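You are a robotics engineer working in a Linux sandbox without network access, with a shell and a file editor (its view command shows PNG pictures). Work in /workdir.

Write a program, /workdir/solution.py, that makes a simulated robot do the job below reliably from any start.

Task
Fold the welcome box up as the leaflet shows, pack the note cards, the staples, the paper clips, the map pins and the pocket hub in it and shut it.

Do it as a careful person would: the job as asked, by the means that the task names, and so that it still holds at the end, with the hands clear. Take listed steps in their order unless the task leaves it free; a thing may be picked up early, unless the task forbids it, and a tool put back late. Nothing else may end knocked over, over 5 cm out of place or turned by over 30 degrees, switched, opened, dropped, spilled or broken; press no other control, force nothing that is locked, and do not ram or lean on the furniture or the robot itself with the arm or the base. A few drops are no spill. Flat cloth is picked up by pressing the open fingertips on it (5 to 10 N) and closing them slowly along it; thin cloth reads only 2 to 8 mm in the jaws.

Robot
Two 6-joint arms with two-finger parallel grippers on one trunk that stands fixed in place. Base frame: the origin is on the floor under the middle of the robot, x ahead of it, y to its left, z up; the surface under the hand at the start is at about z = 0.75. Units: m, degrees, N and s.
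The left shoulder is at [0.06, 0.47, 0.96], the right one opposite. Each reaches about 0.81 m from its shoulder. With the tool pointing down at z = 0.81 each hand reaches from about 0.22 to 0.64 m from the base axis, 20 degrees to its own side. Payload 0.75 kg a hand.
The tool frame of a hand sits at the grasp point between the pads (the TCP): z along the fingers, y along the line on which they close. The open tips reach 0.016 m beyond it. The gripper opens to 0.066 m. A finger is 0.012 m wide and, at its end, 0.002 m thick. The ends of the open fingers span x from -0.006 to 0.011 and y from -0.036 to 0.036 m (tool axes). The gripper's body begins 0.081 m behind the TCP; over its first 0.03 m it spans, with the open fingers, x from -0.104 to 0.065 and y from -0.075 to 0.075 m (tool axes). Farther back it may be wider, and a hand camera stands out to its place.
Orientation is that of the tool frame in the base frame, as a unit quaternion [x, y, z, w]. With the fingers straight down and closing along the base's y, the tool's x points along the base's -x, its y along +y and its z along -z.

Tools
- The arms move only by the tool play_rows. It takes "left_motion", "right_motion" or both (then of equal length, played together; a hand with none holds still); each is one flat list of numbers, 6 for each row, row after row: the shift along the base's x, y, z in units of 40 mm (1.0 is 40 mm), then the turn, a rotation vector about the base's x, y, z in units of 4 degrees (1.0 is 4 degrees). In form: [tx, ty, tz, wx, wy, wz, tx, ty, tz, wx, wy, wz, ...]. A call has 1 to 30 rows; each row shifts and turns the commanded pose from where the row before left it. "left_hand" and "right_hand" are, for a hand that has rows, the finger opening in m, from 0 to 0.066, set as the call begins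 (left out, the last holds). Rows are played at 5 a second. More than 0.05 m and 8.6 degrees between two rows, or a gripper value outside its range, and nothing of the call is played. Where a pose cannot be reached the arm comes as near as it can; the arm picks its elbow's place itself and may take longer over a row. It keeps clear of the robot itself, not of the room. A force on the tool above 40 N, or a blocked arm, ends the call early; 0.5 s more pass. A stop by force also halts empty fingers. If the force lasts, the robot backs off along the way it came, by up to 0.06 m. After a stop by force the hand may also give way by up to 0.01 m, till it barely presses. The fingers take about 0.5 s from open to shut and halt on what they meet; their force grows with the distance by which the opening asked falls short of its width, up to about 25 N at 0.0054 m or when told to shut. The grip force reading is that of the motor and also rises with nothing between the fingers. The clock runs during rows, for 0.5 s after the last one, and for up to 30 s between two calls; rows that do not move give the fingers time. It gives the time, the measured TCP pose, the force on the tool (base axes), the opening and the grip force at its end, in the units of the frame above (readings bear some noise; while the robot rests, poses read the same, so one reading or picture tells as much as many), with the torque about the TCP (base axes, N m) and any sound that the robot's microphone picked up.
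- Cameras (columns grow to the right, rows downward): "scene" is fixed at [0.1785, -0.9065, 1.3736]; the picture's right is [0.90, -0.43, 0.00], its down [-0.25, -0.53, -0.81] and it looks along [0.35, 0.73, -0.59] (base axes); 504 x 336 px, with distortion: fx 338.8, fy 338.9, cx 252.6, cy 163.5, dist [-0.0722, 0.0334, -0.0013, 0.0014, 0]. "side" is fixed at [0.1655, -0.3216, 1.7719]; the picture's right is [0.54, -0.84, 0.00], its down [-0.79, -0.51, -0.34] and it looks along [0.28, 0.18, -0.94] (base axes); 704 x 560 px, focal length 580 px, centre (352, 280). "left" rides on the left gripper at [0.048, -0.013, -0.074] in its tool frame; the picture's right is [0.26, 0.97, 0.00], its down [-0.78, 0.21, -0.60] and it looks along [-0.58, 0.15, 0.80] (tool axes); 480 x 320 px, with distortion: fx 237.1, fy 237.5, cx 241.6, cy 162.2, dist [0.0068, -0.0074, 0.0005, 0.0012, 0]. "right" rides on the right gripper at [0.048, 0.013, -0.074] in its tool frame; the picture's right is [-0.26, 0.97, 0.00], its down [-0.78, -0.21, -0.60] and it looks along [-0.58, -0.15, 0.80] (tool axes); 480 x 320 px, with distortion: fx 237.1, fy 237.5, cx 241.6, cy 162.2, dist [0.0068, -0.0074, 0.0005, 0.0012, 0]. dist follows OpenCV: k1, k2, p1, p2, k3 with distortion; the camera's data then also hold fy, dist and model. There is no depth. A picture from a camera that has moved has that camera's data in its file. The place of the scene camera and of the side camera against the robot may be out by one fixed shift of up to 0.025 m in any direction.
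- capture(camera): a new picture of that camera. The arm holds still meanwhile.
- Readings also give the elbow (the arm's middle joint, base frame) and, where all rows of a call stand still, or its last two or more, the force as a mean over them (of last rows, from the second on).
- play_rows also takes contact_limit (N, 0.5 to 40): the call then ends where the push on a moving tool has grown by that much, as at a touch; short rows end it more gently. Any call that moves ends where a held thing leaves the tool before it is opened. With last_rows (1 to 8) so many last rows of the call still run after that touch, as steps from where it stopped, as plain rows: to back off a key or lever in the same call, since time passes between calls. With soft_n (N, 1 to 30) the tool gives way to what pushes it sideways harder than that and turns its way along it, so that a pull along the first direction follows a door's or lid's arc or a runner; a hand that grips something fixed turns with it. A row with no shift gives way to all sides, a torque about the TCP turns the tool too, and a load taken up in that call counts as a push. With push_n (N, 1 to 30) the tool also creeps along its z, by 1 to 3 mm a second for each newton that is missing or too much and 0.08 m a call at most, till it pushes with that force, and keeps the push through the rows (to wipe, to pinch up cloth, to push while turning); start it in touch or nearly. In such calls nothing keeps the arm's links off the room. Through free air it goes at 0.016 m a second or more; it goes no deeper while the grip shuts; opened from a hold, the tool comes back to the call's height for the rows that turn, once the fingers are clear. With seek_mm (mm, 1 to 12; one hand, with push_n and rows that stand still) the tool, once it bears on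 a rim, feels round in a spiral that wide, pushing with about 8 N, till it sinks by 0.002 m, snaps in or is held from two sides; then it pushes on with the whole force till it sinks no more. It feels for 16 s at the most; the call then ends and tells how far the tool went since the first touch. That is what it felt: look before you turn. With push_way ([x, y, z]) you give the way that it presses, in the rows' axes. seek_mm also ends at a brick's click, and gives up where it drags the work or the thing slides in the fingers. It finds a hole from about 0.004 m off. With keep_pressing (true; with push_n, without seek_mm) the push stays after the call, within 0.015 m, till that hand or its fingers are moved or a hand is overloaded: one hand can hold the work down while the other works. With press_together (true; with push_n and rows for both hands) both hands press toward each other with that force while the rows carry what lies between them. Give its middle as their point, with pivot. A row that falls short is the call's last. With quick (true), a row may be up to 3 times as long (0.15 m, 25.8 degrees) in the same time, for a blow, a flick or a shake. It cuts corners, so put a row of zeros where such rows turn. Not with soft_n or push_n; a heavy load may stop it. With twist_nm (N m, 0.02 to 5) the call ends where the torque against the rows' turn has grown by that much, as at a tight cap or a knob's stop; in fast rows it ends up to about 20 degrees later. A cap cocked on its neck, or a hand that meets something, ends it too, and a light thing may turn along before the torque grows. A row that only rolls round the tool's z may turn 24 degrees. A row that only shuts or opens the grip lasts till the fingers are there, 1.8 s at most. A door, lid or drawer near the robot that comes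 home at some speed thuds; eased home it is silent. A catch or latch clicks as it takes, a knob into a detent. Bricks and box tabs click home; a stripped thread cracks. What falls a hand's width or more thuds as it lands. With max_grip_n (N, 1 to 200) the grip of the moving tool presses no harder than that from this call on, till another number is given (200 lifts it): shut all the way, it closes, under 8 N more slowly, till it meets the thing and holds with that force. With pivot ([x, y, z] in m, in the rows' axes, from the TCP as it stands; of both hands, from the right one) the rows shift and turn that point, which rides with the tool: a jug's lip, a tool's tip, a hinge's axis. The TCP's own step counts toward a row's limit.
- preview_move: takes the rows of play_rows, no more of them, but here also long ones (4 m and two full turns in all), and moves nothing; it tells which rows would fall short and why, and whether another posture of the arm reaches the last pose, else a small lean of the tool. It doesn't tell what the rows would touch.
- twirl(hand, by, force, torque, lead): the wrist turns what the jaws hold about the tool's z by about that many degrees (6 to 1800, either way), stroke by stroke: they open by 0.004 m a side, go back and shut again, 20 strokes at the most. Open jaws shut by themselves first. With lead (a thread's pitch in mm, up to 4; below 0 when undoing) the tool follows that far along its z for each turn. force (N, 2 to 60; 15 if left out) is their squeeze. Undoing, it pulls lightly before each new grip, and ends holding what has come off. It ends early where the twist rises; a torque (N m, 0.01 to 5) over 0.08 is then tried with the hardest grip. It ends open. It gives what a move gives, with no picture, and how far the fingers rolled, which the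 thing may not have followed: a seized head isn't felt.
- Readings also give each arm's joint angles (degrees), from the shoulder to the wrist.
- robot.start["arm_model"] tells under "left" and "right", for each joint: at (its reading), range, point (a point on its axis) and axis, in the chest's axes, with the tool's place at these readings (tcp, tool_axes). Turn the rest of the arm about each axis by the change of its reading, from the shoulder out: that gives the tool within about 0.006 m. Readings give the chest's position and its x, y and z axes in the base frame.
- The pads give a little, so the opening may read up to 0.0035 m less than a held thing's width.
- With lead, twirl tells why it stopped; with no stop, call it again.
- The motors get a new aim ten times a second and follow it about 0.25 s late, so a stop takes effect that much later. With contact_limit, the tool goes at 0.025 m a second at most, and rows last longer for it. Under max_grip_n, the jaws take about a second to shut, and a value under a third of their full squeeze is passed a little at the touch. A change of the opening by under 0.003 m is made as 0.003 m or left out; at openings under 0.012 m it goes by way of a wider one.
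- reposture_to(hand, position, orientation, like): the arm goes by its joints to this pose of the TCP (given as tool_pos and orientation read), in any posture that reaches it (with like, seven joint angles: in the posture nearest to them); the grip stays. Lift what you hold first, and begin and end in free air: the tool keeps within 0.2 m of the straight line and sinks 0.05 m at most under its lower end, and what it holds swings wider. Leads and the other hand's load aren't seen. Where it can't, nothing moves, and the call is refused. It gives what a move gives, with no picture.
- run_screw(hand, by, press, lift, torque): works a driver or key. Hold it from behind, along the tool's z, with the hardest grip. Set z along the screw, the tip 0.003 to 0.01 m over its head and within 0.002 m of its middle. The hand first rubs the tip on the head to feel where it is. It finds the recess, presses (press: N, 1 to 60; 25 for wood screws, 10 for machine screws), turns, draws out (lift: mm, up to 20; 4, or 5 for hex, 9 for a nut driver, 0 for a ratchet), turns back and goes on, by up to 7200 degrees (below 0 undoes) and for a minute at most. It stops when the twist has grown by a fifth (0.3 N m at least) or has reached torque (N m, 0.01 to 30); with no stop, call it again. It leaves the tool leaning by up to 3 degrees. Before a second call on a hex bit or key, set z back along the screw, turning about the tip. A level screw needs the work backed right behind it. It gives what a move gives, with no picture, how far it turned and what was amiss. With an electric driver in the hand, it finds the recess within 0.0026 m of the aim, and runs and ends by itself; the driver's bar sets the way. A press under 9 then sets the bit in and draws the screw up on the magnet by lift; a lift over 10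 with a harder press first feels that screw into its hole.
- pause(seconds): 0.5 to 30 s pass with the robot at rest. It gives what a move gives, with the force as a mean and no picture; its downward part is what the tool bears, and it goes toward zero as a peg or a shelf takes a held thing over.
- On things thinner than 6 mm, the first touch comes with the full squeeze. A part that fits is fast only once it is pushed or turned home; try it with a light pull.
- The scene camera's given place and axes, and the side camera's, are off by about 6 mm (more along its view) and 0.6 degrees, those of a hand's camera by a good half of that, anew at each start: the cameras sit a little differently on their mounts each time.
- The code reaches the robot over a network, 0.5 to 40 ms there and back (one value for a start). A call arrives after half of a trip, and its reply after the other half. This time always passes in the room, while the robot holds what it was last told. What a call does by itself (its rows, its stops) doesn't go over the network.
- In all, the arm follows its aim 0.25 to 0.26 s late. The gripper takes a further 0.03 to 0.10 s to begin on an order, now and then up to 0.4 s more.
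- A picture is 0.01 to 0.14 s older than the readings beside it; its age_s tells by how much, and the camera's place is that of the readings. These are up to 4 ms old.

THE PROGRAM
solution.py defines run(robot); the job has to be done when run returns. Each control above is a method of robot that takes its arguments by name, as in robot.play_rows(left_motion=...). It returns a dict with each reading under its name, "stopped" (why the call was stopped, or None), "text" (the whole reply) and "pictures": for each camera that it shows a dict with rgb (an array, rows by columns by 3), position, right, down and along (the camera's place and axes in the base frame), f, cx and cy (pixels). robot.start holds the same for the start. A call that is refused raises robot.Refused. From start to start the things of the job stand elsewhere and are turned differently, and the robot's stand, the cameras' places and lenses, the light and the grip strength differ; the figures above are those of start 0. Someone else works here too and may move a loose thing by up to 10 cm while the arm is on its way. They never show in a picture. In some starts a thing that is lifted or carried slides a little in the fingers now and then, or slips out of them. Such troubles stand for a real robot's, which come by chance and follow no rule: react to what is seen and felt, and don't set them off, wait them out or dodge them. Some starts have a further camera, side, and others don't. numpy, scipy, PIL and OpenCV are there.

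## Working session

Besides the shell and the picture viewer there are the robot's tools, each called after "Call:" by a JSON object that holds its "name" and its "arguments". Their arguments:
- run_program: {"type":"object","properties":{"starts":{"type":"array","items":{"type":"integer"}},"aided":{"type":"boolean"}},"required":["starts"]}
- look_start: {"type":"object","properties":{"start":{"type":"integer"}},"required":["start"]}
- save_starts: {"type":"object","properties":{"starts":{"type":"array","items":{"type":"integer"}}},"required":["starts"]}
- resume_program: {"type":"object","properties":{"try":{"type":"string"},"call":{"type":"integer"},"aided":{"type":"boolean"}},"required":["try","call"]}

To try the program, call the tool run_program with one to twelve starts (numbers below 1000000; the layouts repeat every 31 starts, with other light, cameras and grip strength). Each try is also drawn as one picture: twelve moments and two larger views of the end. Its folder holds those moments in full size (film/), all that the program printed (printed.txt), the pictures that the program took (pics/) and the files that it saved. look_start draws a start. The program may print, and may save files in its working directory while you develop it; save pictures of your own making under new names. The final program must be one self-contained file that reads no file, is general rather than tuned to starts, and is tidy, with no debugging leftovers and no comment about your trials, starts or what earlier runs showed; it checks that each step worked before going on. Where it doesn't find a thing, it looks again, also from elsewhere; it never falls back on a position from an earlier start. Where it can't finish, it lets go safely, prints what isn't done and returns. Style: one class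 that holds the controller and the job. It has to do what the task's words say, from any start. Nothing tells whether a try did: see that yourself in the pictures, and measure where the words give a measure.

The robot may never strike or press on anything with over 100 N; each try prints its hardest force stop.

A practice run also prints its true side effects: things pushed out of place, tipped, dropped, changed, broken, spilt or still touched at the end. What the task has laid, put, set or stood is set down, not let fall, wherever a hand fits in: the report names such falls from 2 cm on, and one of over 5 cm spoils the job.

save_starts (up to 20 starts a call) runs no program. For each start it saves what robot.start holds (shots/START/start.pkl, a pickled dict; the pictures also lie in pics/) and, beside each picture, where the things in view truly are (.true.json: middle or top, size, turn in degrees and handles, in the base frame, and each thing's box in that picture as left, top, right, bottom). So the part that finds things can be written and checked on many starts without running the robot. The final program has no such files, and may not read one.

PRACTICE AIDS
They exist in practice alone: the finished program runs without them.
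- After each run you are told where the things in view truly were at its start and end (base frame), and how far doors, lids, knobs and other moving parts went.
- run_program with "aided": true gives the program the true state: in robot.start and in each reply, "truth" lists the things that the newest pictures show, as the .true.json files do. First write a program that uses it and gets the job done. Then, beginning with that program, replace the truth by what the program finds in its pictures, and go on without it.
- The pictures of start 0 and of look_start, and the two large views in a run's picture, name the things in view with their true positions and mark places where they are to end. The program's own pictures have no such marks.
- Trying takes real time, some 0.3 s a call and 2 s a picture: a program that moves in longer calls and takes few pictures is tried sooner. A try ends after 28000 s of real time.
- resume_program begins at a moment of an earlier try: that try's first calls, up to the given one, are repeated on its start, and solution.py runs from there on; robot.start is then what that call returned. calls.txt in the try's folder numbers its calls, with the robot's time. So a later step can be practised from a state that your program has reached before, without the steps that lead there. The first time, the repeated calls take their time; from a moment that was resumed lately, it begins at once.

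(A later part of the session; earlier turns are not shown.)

View /workdir/v/a.png

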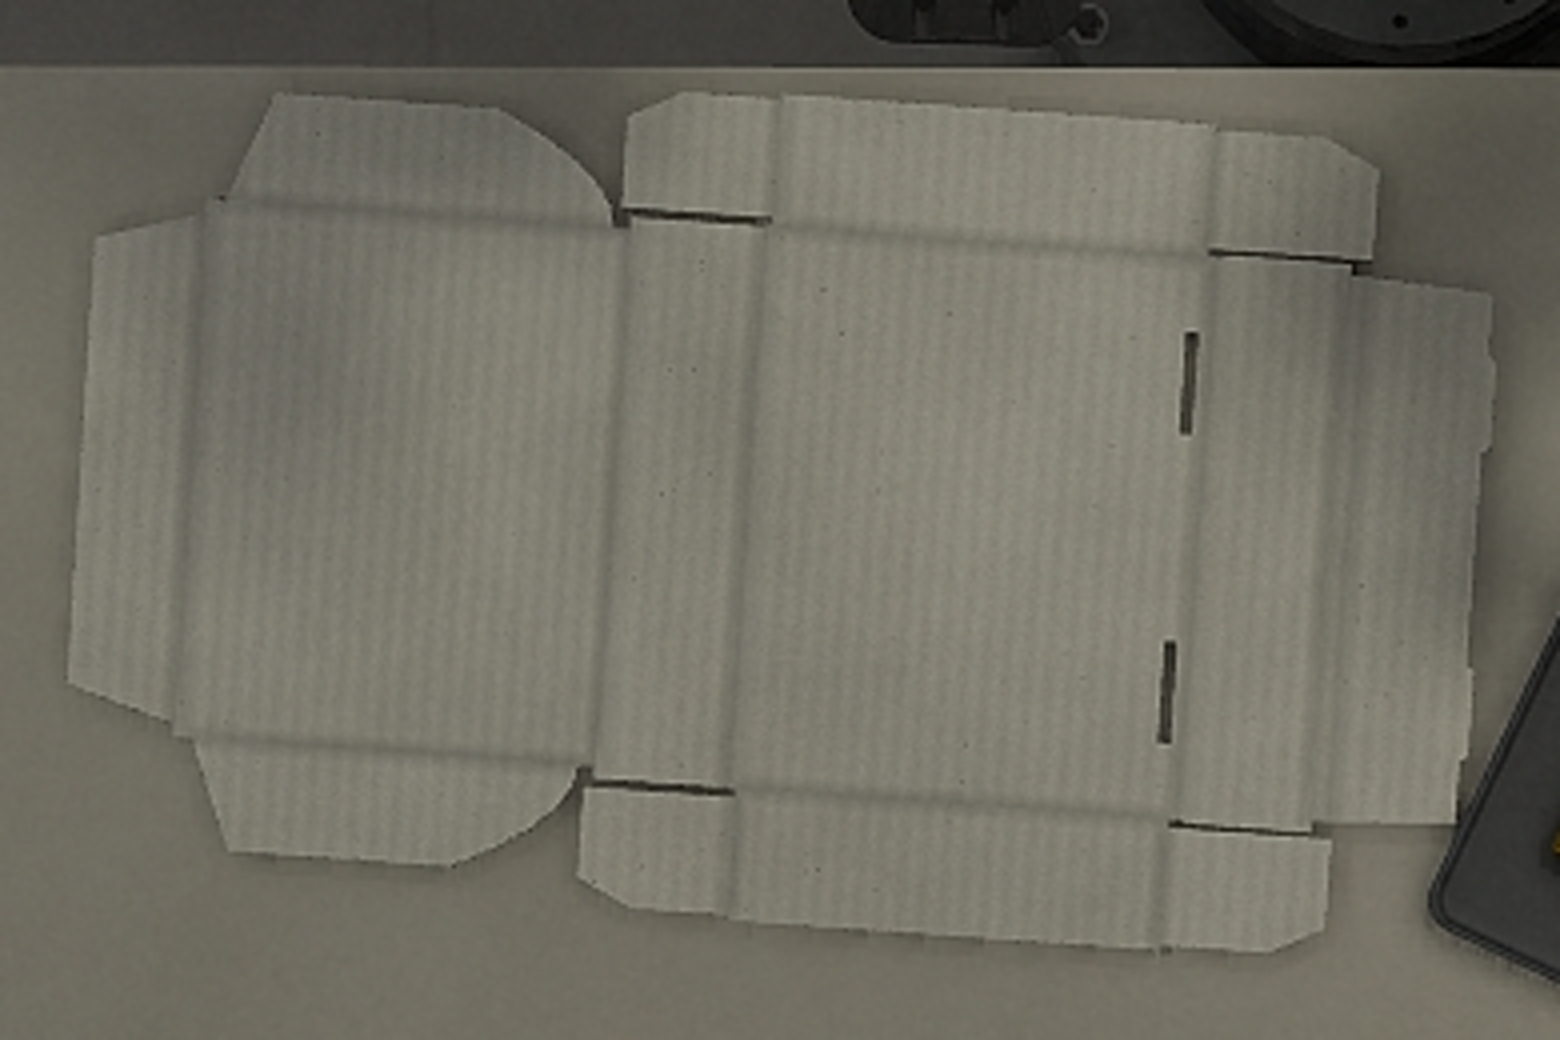

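View /workdir/v/b.png

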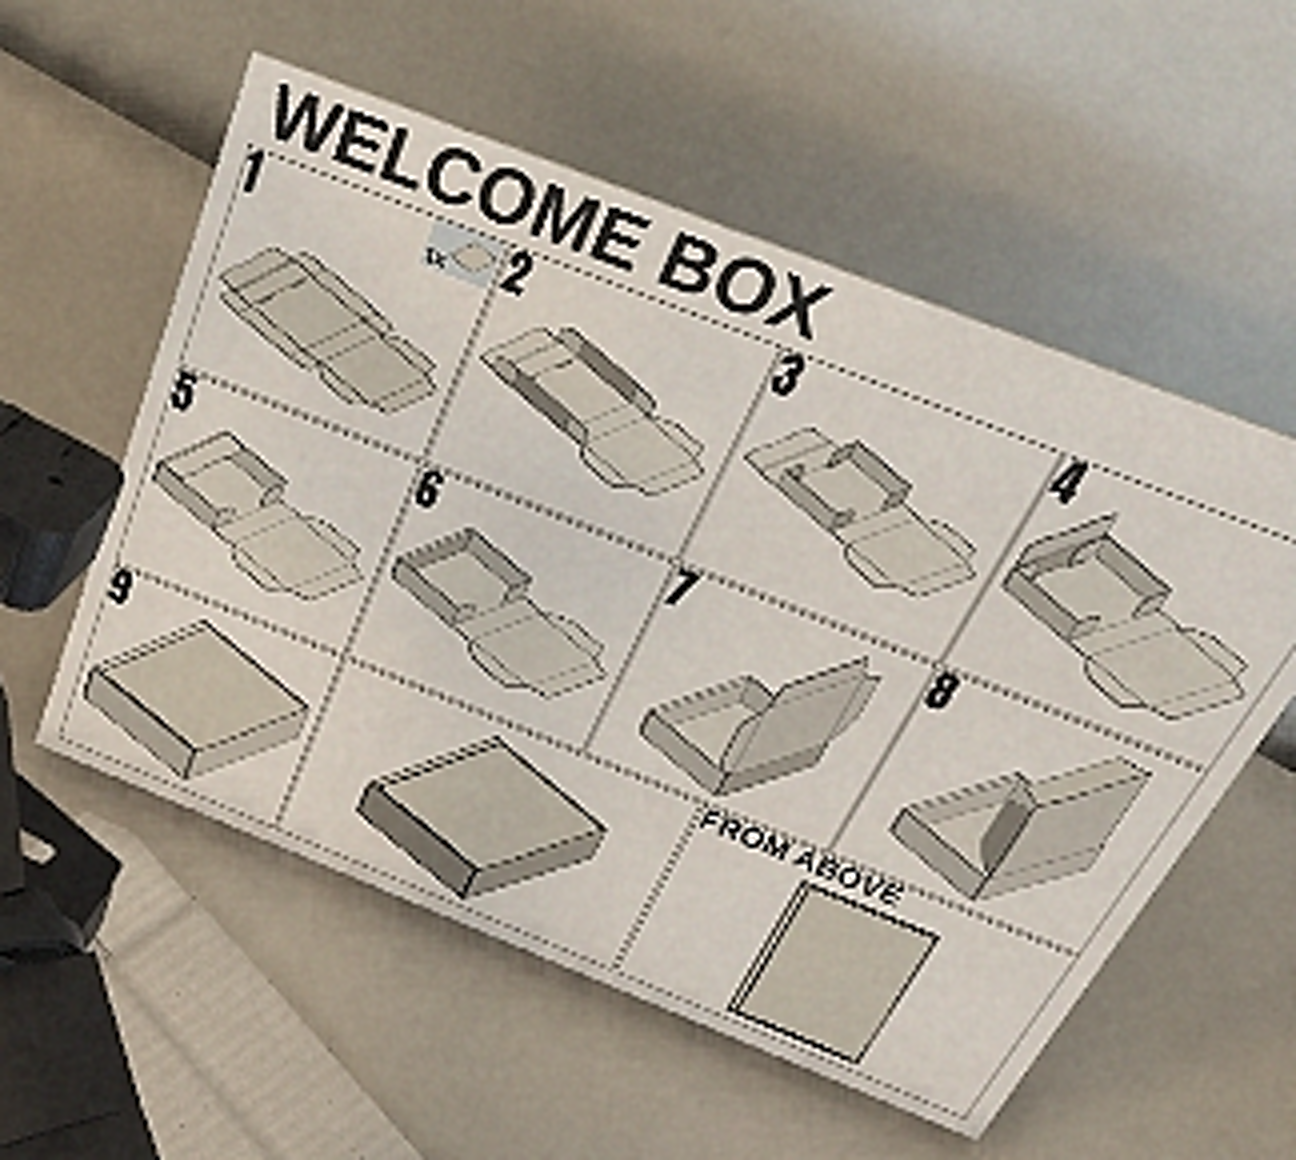

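```bash
cd /workdir
cat > solution.py <<'E'
import numpy as np, time
from scipy.spatial.transform import Rotation as Rot
def show(r,tag):
    print('---',tag, list(r.get('pictures',{}).keys()))
    print(r['text'])
def run(robot):
    print(robot.start.keys())
    r=robot.play_rows(right_motion=[0,0,1,0,0,0]*2); show(r,'up 80')
    print(r.keys())
    print(r.get('truth'))
    for i in range(3):
        r=robot.play_rows(right_motion=[0,0,0,0,0,0]*2); print(r['t'],r['right_tool_pos'],r['right_orientation'],r['right_ft_force'],r['right_joint angles'])
    for i in range(6):
        r=robot.play_rows(right_motion=[0.05,0,0,0,0,0]); print(r['t'],r['right_tool_pos'],r['right_orientation'],r['right_ft_force'],r['right_joint angles'])
    for i in range(6):
        r=robot.play_rows(right_motion=[-0.05,0,0,0,0,0]); print(r['t'],r['right_tool_pos'],r['right_orientation'],r['right_ft_force'],r['right_joint angles'])
    for i in range(6):
        r=robot.play_rows(right_motion=[0,0,-0.05,0,0,0]); print(r['t'],r['right_tool_pos'],r['right_orientation'],r['right_ft_force'],r['right_joint angles'])
    r=robot.preview_move(right_motion=[0,0,0,0,0,0,10,0,0,0,0,0]); show(r,'preview'); print({k:v for k,v in r.items() if k!='text'})
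    r=robot.capture(camera='side'); show(r,'cap'); print(r.get('truth'))
    r=robot.capture(camera='scene')
    r=robot.capture(camera='right')
    r=robot.capture(camera='left')
E
```

```text
(no output)
```

Call:
{"name": "run_program", "arguments": {"starts": [20], "aided": true}}

```text
start 20: the program ran to its end; ended at 16 s after 27 calls; force stops 0; side effects: none; picture: runs/003_start20/film.png
truly, at the start (base frame, m): welcome box middle [0.481, -0.191, 0.751], turned 179.0 degrees; note cards middle [0.42, 0.151, 0.763], turned 70.0 degrees; welcome box inside top [0.481, -0.193, 0.753], turned 179.0 degrees; staples middle [0.489, 0.092, 0.762], turned 155.0 degrees; paper clips middle [0.512, 0.153, 0.764], turned 160.0 degrees; map pins middle [0.577, 0.051, 0.764], turned 153.0 degrees; pocket hub middle [0.601, 0.114, 0.762], turned 159.0 degrees; goods tray middle [0.51, 0.113, 0.754], turned 67.0 degrees; welcome box right front ear middle [0.359, -0.081, 0.751], turned to -0.0 degrees (shut 90.0, open 0.0); welcome box right side middle [0.356, -0.188, 0.751], turned to 0.0 degrees (shut 90.0, open 0.0); welcome box inner wall middle [0.485, -0.031, 0.751], turned to -0.0 degrees (shut 90.0, open 0.0); welcome box wall top middle [0.485, -0.058, 0.751], turned to -0.0 degrees (shut 90.0, open 0.0); welcome box right back ear middle [0.354, -0.293, 0.751], turned to 0.0 degrees (shut 90.0, open 0.0); welcome box front wall middle [0.484, -0.085, 0.751], turned to -0.0 degrees (shut 90.0, open 0.0); welcome box back wall middle [0.479, -0.297, 0.751], turned to -0.0 degrees (shut 90.0, open 0.0); welcome box right lid wing middle [0.361, -0.398, 0.751], turned to 0.0 degrees (shut 90.0, open 0.0)
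truly, at the end (base frame, m): welcome box middle [0.481, -0.191, 0.751], turned 179.0 degrees; note cards middle [0.42, 0.151, 0.763], turned 70.0 degrees; welcome box inside top [0.481, -0.193, 0.753], turned 179.0 degrees; staples middle [0.489, 0.092, 0.762], turned 155.0 degrees; paper clips middle [0.512, 0.153, 0.764], turned 160.0 degrees; map pins middle [0.577, 0.051, 0.764], turned 153.0 degrees; pocket hub middle [0.601, 0.114, 0.762], turned 159.0 degrees; goods tray middle [0.51, 0.113, 0.754], turned 67.0 degrees; welcome box right front ear middle [0.359, -0.081, 0.751], turned to -0.0 degrees (shut 90.0, open 0.0); welcome box inner wall middle [0.485, -0.031, 0.751], turned to -0.0 degrees (shut 90.0, open 0.0); welcome box wall top middle [0.485, -0.058, 0.751], turned to -0.0 degrees (shut 90.0, open 0.0); welcome box front wall middle [0.484, -0.085, 0.751], turned to -0.0 degrees (shut 90.0, open 0.0); welcome box right side middle [0.356, -0.188, 0.751], turned to 0.0 degrees (shut 90.0, open 0.0); welcome box right back ear middle [0.354, -0.293, 0.751], turned to 0.0 degrees (shut 90.0, open 0.0); welcome box left front ear middle [0.609, -0.087, 0.751], turned to -0.0 degrees (shut 90.0, open 0.0); welcome box back wall middle [0.479, -0.297, 0.751], turned to -0.0 degrees (shut 90.0, open 0.0)
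truly, parts that move: welcome box right front ear turns from 90 (shut) to 0 (open) degrees: -0 at the start, -0 to -0 on the way, -0 at the end; welcome box right side turns from 90 (shut) to 0 (open) degrees: 0 at the start, 0 to 0 on the way, 0 at the end; welcome box inner wall turns from 90 (shut) to 0 (open) degrees: -0 at the start, -0 to -0 on the way, -0 at the end; welcome box wall top turns from 90 (shut) to 0 (open) degrees: -0 at the start, -0 to -0 on the way, -0 at the end; welcome box right back ear turns from 90 (shut) to 0 (open) degrees: 0 at the start, 0 to 0 on the way, 0 at the end; welcome box front wall turns from 90 (shut) to 0 (open) degrees: -0 at the start, -0 to -0 on the way, -0 at the end; welcome box back wall turns from 90 (shut) to 0 (open) degrees: -0 at the start, -0 to -0 on the way, -0 at the end; welcome box right lid wing turns from 90 (shut) to 0 (open) degrees: 0 at the start, 0 to 0 on the way, 0 at the end
': 70.0, 'tilt': 0, 'foot_top_z': [0.754, 0.772]}, {'name': 'welcome box inside', 'top': [0.481, -0.193, 0.753], 'size': [0.176, 0.126], 'yaw': 179.0}, {'name': 'staples', 'centre': [0.489, 0.092, 0.762], 'size': [0.064, 0.036, 0.017], 'yaw': 155.0, 'tilt': 0, 'foot_top_z': [0.754, 0.771]}, {'name': 'paper clips', 'centre': [0.512, 0.153, 0.764], 'size': [0.054, 0.038, 0.02], 'yaw': 160.0, 'tilt': 0, 'foot_top_z': [0.754, 0.774]}, {'name': 'map pins', 'centre': [0.577, 0.051, 0.764], 'size': [0.048, 0.036, 0.02], 'yaw': 153.0, 'tilt': 0, 'foot_top_z': [0.754, 0.774]}, {'name': 'pocket hub', 'centre': [0.601, 0.114, 0.762], 'size': [0.056, 0.034, 0.017], 'yaw': 159.0, 'tilt': 0, 'foot_top_z': [0.754, 0.771]}, {'name': 'goods tray', 'centre': [0.51, 0.113, 0.754], 'size': [0.17, 0.3, 0.008], 'yaw': 67.0, 'tilt': 0, 'foot_top_z':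 [0.75, 0.758]}, {'name': 'welcome box right front ear', 'centre': [0.359, -0.081, 0.751], 'handles': [[0.363, -0.058, 0.751]], 'moves': 'turns', 'axis': [1.0, -0.02, 0.0], 'pivot': [0.357, -0.11, 0.751], 'now': -0.0, 'shut_open': [90.0, 0.0]}, {'name': 'welcome box inner wall', 'centre': [0.485, -0.031, 0.751], 'handles': [[0.486, -0.015, 0.751]], 'moves': 'turns', 'axis': [1.0, -0.02, 0.0], 'pivot': [0.485, -0.055, 0.751], 'now': -0.0, 'shut_open': [90.0, 0.0]}, {'name': 'welcome box wall top', 'centre': [0.485, -0.058, 0.751], 'moves': 'turns', 'axis': [1.0, -0.02, 0.0], 'pivot': [0.485, -0.062, 0.751], 'now': -0.0, 'shut_open': [90.0, 0.0]}, {'name': 'welcome box front wall', 'centre': [0.484, -0.085, 0.751], 'moves': 'turns', 'axis': [1.0, -0.02, 0.0], 'pivot': [0.483, -0.11, 0.751], 'now': -0.0, 'shut_open': [90.0, 0.0]}, {'name': 'welcome box right side', 'centre': [0.356, -0.188, 0.751], 'moves': 'turns', 'axis': [0.02, 1.0, 0.0], 'pivot': [0.38, -0.189, 0.751], 'now': 0.0, 'shut_open': [90.0, 0.0]}, {'name': 'welcome box right back ear', 'centre': [0.354, -0.293, 0.751], 'handles': [[0.357, -0.314, 0.751]], 'moves': 'turns', 'axis': [-1.0, 0.02, 0.0], 'pivot': [0.353, -0.266, 0.751], 'now': 0.0, 'shut_open': [90.0, 0.0]}, {'name': 'welcome box left front ear', 'centre': [0.609, -0.087, 0.751], 'handles': [[0.6, -0.064, 0.751]], 'moves': 'turns', 'axis': [1.0, -0.02, 0.0], 'pivot': [0.61, -0.116, 0.751], 'now': -0.0, 'shut_open': [90.0, 0.0]}, {'name': 'welcome box back wall', 'centre': [0.479, -0.297, 0.751], 'moves': 'turns', 'axis': [-1.0, 0.02, 0.0], 'pivot': [0.479, -0.273, 0.751], 'now': -0.0, 'shut_open': [90.0, 0.0]}]
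```

```bash
cd /workdir; ls -R runs; cat runs/*/calls.txt | head -40; cut -c1-700 runs/*/printed.txt
```

```text
runs:
003_start20

runs/003_start20:
calls.txt
film
film.png
pics
printed.txt
solution.py

runs/003_start20/film:
00_0s.png
01_0s.png
02_5s.png
03_5s.png
04_11s.png
05_11s.png
06_16s.png
07_16s.png
08_16s.png
09_16s.png
10_16s.png
11_16s.png

runs/003_start20/pics:
000_left.json
000_left.png
000_right.json
000_right.png
000_scene.json
000_scene.png
000_side.json
000_side.png
027_side.json
027_side.png
028_scene.json
028_scene.png
029_right.json
029_right.png
030_left.json
030_left.png
1 0.9 s play_rows
2 1.8 s play_rows
3 2.7 s play_rows
4 3.6 s play_rows
5 4.3 s play_rows
6 5.0 s play_rows
7 5.8 s play_rows
8 6.5 s play_rows
9 7.2 s play_rows
10 7.9 s play_rows
11 8.6 s play_rows
12 9.3 s play_rows
13 10.0 s play_rows
14 10.7 s play_rows
15 11.4 s play_rows
16 12.1 s play_rows
17 12.8 s play_rows
18 13.5 s play_rows
19 14.2 s play_rows
20 14.9 s play_rows
21 15.6 s play_rows
22 16.3 s play_rows
23 16.3 s preview_move
24 16.3 s capture
25 16.3 s capture
26 16.3 s capture
27 16.3 s capture
dict_keys(['stopped', 'text', 't', 'left_tool_pos', 'left_orientation', 'left_ft_force', 'left_moment', 'left_opening', 'left_grasp_force', 'left_joint angles', 'left_elbow', 'right_tool_pos', 'right_orientation', 'right_ft_force', 'right_moment', 'right_opening', 'right_grasp_force', 'right_joint angles', 'right_elbow', 'chest position', 'chest axes', 'truth', 'pictures', 'arm_model'])
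--- up 80 []
t: 0.9
left_tool_pos: [0.3321, 0.118, 1.005]
left_orientation: [0.003, 1.0, 0.008, -0.007]
left_ft_force: [0.7, -0.1, 0.5]
left_moment: [0.04, 0.06, 0.0]
left_opening: 0.066
left_grasp_force: 0.0
left_joint angles: [52.2, 18.1, 0.0, 76.1, 0.2, 87.0, 51.9]
left_elbow: [0.152, 0.3522, 1.2271]
right_tool_pos: [0.3094, -0.1696, 1.1629]
right_orientation: [-0.001, 1.0, -0.01, -0.007]
right_ft_force: [-2.9, -4.6, -3.7]
right_moment: [0.0, 0.01, 0.07]
right_opening: 0.066
right_grasp_force: 0.1
right_joint angles: [50.4, 12.1, 0.0, 54.0, -0.1, 115.3, 50.1]
right_elbow: [0.137, -0.3768, 1.241]
right joints allow a turn about the tool's z of: [120.0, -220.0]
chest position: [-0.0001, 0.0001, 0.96]
chest axes: [[1.0, 0.0, 0.0], [0.0, 1.0, 0.0], [0.0, 0.0, 1.0]]
dict_keys(['stopped', 'text', 't', 'left_tool_pos', 'left_orientation', 'left_ft_force', 'left_moment', 'left_opening', 'left_grasp_force', 'left_joint angles', 'left_elbow', 'right_tool_pos', 'right_orientation', 'right_ft_force', 'right_moment', 'right_opening', 'right_grasp_force', 'right_joint angles', 'right_elbow', "right joints allow a turn about the tool's z of", 'chest position', 'chest axes', 'truth', 'pictures'])
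[{'name': 'welcome box', 'centre': [0.481, -0.191, 0.751], 'size': [0.203, 0.163, 0.003], 'yaw': 179.0, 'tilt': 0, 'foot_top_z': [0.75, 0.753]}, {'name': 'note cards', 'centre': [0.42, 0.151, 0.763], 'size': [0.088, 0.054, 0.018], 'yaw': 70.0, 'tilt': 0, 'foot_top_z': [0.754, 0.772]}, {'name': 'welcome box inside', 'top': [0.481, -0.193, 0.753], 'size': [0.176, 0.126], 'yaw': 179.0}, {'name': 'staples', 'centre': [0.489, 0.092, 0.762], 'size': [0.064, 0.036, 0.017], 'yaw': 155.0, 'tilt': 0, 'foot_top_z': [0.754, 0.771]}, {'name': 'paper clips', 'centre': [0.512, 0.153, 0.764], 'size': [0.054, 0.038, 0.02], 'yaw': 160.0, 'tilt': 0, 'foot_top_z': [0.754, 0.774]}, {'name': 'map pins', 'centre':
1.8 [0.3095, -0.1696, 1.1642] [-0.001, 1.0, -0.011, -0.007] [-3.6, -3.8, -4.1] [50.4, 12.3, 0.0, 53.4, -0.1, 115.7, 50.1]
2.7 [0.3095, -0.1696, 1.1642] [-0.001, 1.0, -0.011, -0.007] [-3.4, -4.0, -5.2] [50.4, 12.3, 0.0, 53.4, -0.1, 115.7, 50.1]
3.6 [0.3095, -0.1696, 1.1642] [-0.001, 1.0, -0.011, -0.007] [-2.8, -4.3, -5.1] [50.4, 12.3, 0.0, 53.4, -0.1, 115.7, 50.1]
4.3 [0.3102, -0.1686, 1.1641] [-0.001, 1.0, -0.011, -0.007] [-2.9, -3.3, -4.0] [50.4, 12.6, 0.0, 53.0, -0.1, 115.8, 50.1]
5.0 [0.3111, -0.1675, 1.1648] [-0.002, 1.0, -0.01, -0.007] [-3.8, -4.5, -4.3] [50.4, 12.9, 0.0, 52.4, -0.1, 116.1, 50.1]
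5.8 [0.3131, -0.1684, 1.1644] [-0.002, 1.0, -0.01, -0.007] [-4.2, -4.0, -4.6] [50.1, 13.1, 0.0, 52.1, -0.1, 116.2, 49.8]
6.5 [0.3148, -0.1676, 1.1643] [-0.002, 1.0, -0.01, -0.007] [-4.5, -4.1, -4.0] [49.9, 13.5, 0.0, 51.6, -0.1, 116.3, 49.6]
7.2 [0.3179, -0.1675, 1.1636] [-0.002, 1.0, -0.01, -0.007] [-3.0, -3.2, -4.6] [49.6, 14.0, 0.0, 51.0, -0.1, 116.4, 49.3]
7.9 [0.3196, -0.1679, 1.1641] [-0.002, 1.0, -0.011, -0.007] [-3.3, -3.6, -5.0] [49.4, 14.4, 0.0, 50.4, -0.1, 116.7, 49.1]
8.6 [0.3197, -0.1677, 1.1641] [-0.002, 1.0, -0.01, -0.007] [0.1, 1.4, 0.8] [49.4, 14.4, 0.0, 50.4, -0.1, 116.7, 49.1]
9.3 [0.32, -0.1674, 1.1631] [-0.002, 1.0, -0.011, -0.007] [3.4, 4.4, 4.2] [49.4, 14.4, 0.0, 50.6, -0.1, 116.5, 49.1]
10.0 [0.3201, -0.1674, 1.1604] [-0.002, 1.0, -0.012, -0.009] [4.4, 4.6, 3.9] [49.4, 14.4, 0.0, 51.2, -0.1, 116.2, 49.1]
10.7 [0.319, -0.1683, 1.1605] [-0.001, 1.0, -0.012, -0.01] [4.7, 4.4, 4.1] [49.4, 14.0, 0.0, 51.7, -0.1, 116.1, 49.2]
11.4 [0.3169, -0.1682, 1.1604] [-0.001, 1.0, -0.013, -0.01] [5.0, 5.0, 4.6] [49.7, 13.7, 0.0, 52.1, -0.1, 116.0, 49.4]
12.1 [0.3155, -0.1685, 1.1608] [-0.001, 1.0, -0.013, -0.01] [4.1, 4.6, 3.8] [49.8, 13.4, 0.0, 52.5, -0.1, 115.9, 49.6]
12.8 [0.3148, -0.1692, 1.1584] [-0.001, 1.0, -0.013, -0.01] [4.2, 4.4, 3.9] [49.8, 12.9, 0.0, 53.7, -0.1, 115.2, 49.6]
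13.5 [0.3147, -0.1686, 1.1569] [-0.001, 1.0, -0.012, -0.009] [3.7, 4.4, 4.6] [49.9, 12.8, 0.0, 54.2, -0.1, 114.8, 49.7]
14.2 [0.314, -0.1692, 1.154] [-0.001, 1.0, -0.013, -0.01] [4.6, 4.0, 2.7] [49.9, 12.3, 0.0, 55.5, -0.1, 114.0, 49.7]
14.9 [0.3144, -0.1688, 1.1523] [-0.001, 1.0, -0.013, -0.01] [3.7, 3.8, 3.4] [49.9, 12.3, 0.0, 55.9, -0.1, 113.7, 49.7]
15.6 [0.3147, -0.1685, 1.1505] [-0.001, 1.0, -0.013, -0.01] [4.9, 4.1, 3.5] [49.9, 12.2, 0.0, 56.4, -0.1, 113.2, 49.7]
16.3 [0.3146, -0.1681, 1.1487] [-0.001, 1.0, -0.013, -0.009] [4.1, 4.0, 3.6] [49.9, 12.1, 0.0, 56.9, -0.1, 112.8, 49.7]
--- preview []
right hand would fall short: row 2 (row 2: joint 5 at its end (1 is at the shoulder); short by 0.308 m and 0.0 degrees; no clear posture reaches the last pose from here)
{'stopped': None, 'right hand would fall short': 'row 2 (row 2: joint 5 at its end (1 is at the shoulder); short by 0.308 m and 0.0 degrees; no clear posture reaches the last pose from here)', 'truth': [{'name': 'welcome box', 'centre': [0.481, -0.191, 0.751], 'size': [0.203, 0.163, 0.003], 'yaw': 179.0, 'tilt': 0, 'foot_top_z': [0.75, 0.753]}, {'name': 'note cards', 'centre': [0.42, 0.151, 0.763], 'size': [0.088, 0.054, 0.018], 'yaw': 70.0, 'tilt': 0, 'foot_top_z': [0.754, 0.772]}, {'name': 'welcome box inside', 'top': [0.481, -0.193, 0.753], 'size': [0.176, 0.126], 'yaw': 179.0}, {'name': 'staples', 'centre': [0.489, 0.092, 0.762], 'size': [0.064, 0.036, 0.017], 'yaw': 155.0, 'tilt': 0, 'f
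--- cap ['side']
taken
[{'name': 'welcome box', 'centre': [0.481, -0.191, 0.751], 'size': [0.203, 0.163, 0.003], 'yaw': 179.0, 'tilt': 0, 'foot_top_z': [0.75, 0.753]}, {'name': 'note cards', 'centre': [0.42, 0.151, 0.763], 'size': [0.088, 0.054, 0.018], 'yaw': 70.0, 'tilt': 0, 'foot_top_z': [0.754, 0.772]}, {'name': 'welcome box inside', 'top': [0.481, -0.193, 0.753], 'size': [0.176, 0.126], 'yaw': 179.0}, {'name': 'staples', 'centre': [0.489, 0.092, 0.762], 'size': [0.064, 0.036, 0.017], 'yaw': 155.0, 'tilt': 0, 'foot_top_z': [0.754, 0.771]}, {'name': 'paper clips', 'centre': [0.512, 0.153, 0.764], 'size': [0.054, 0.038, 0.02], 'yaw': 160.0, 'tilt': 0, 'foot_top_z': [0.754, 0.774]}, {'name': 'map pins', 'centre':
```

View /workdir/runs/003_start20/film.png

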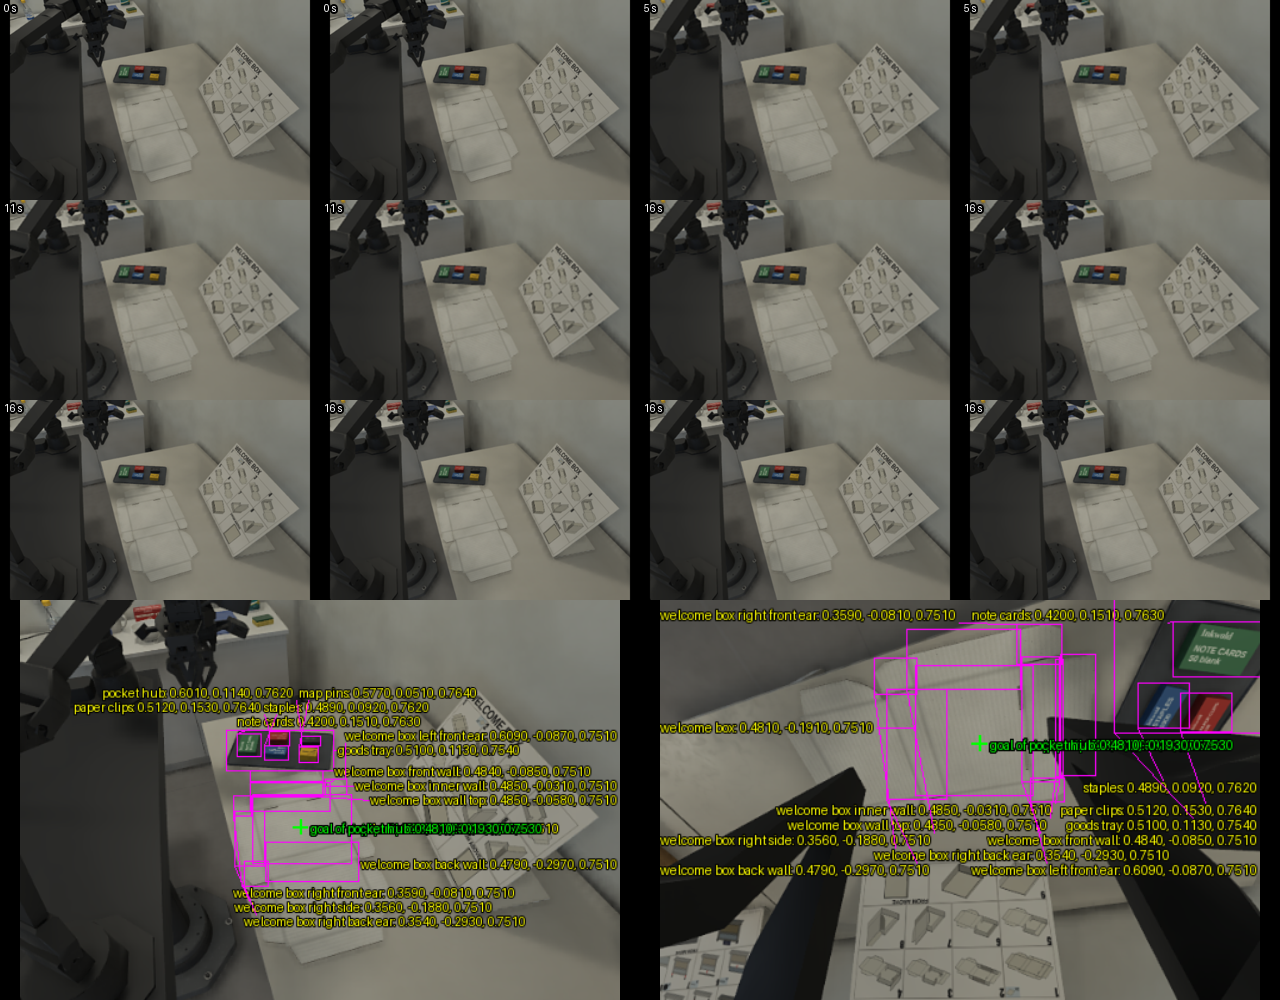

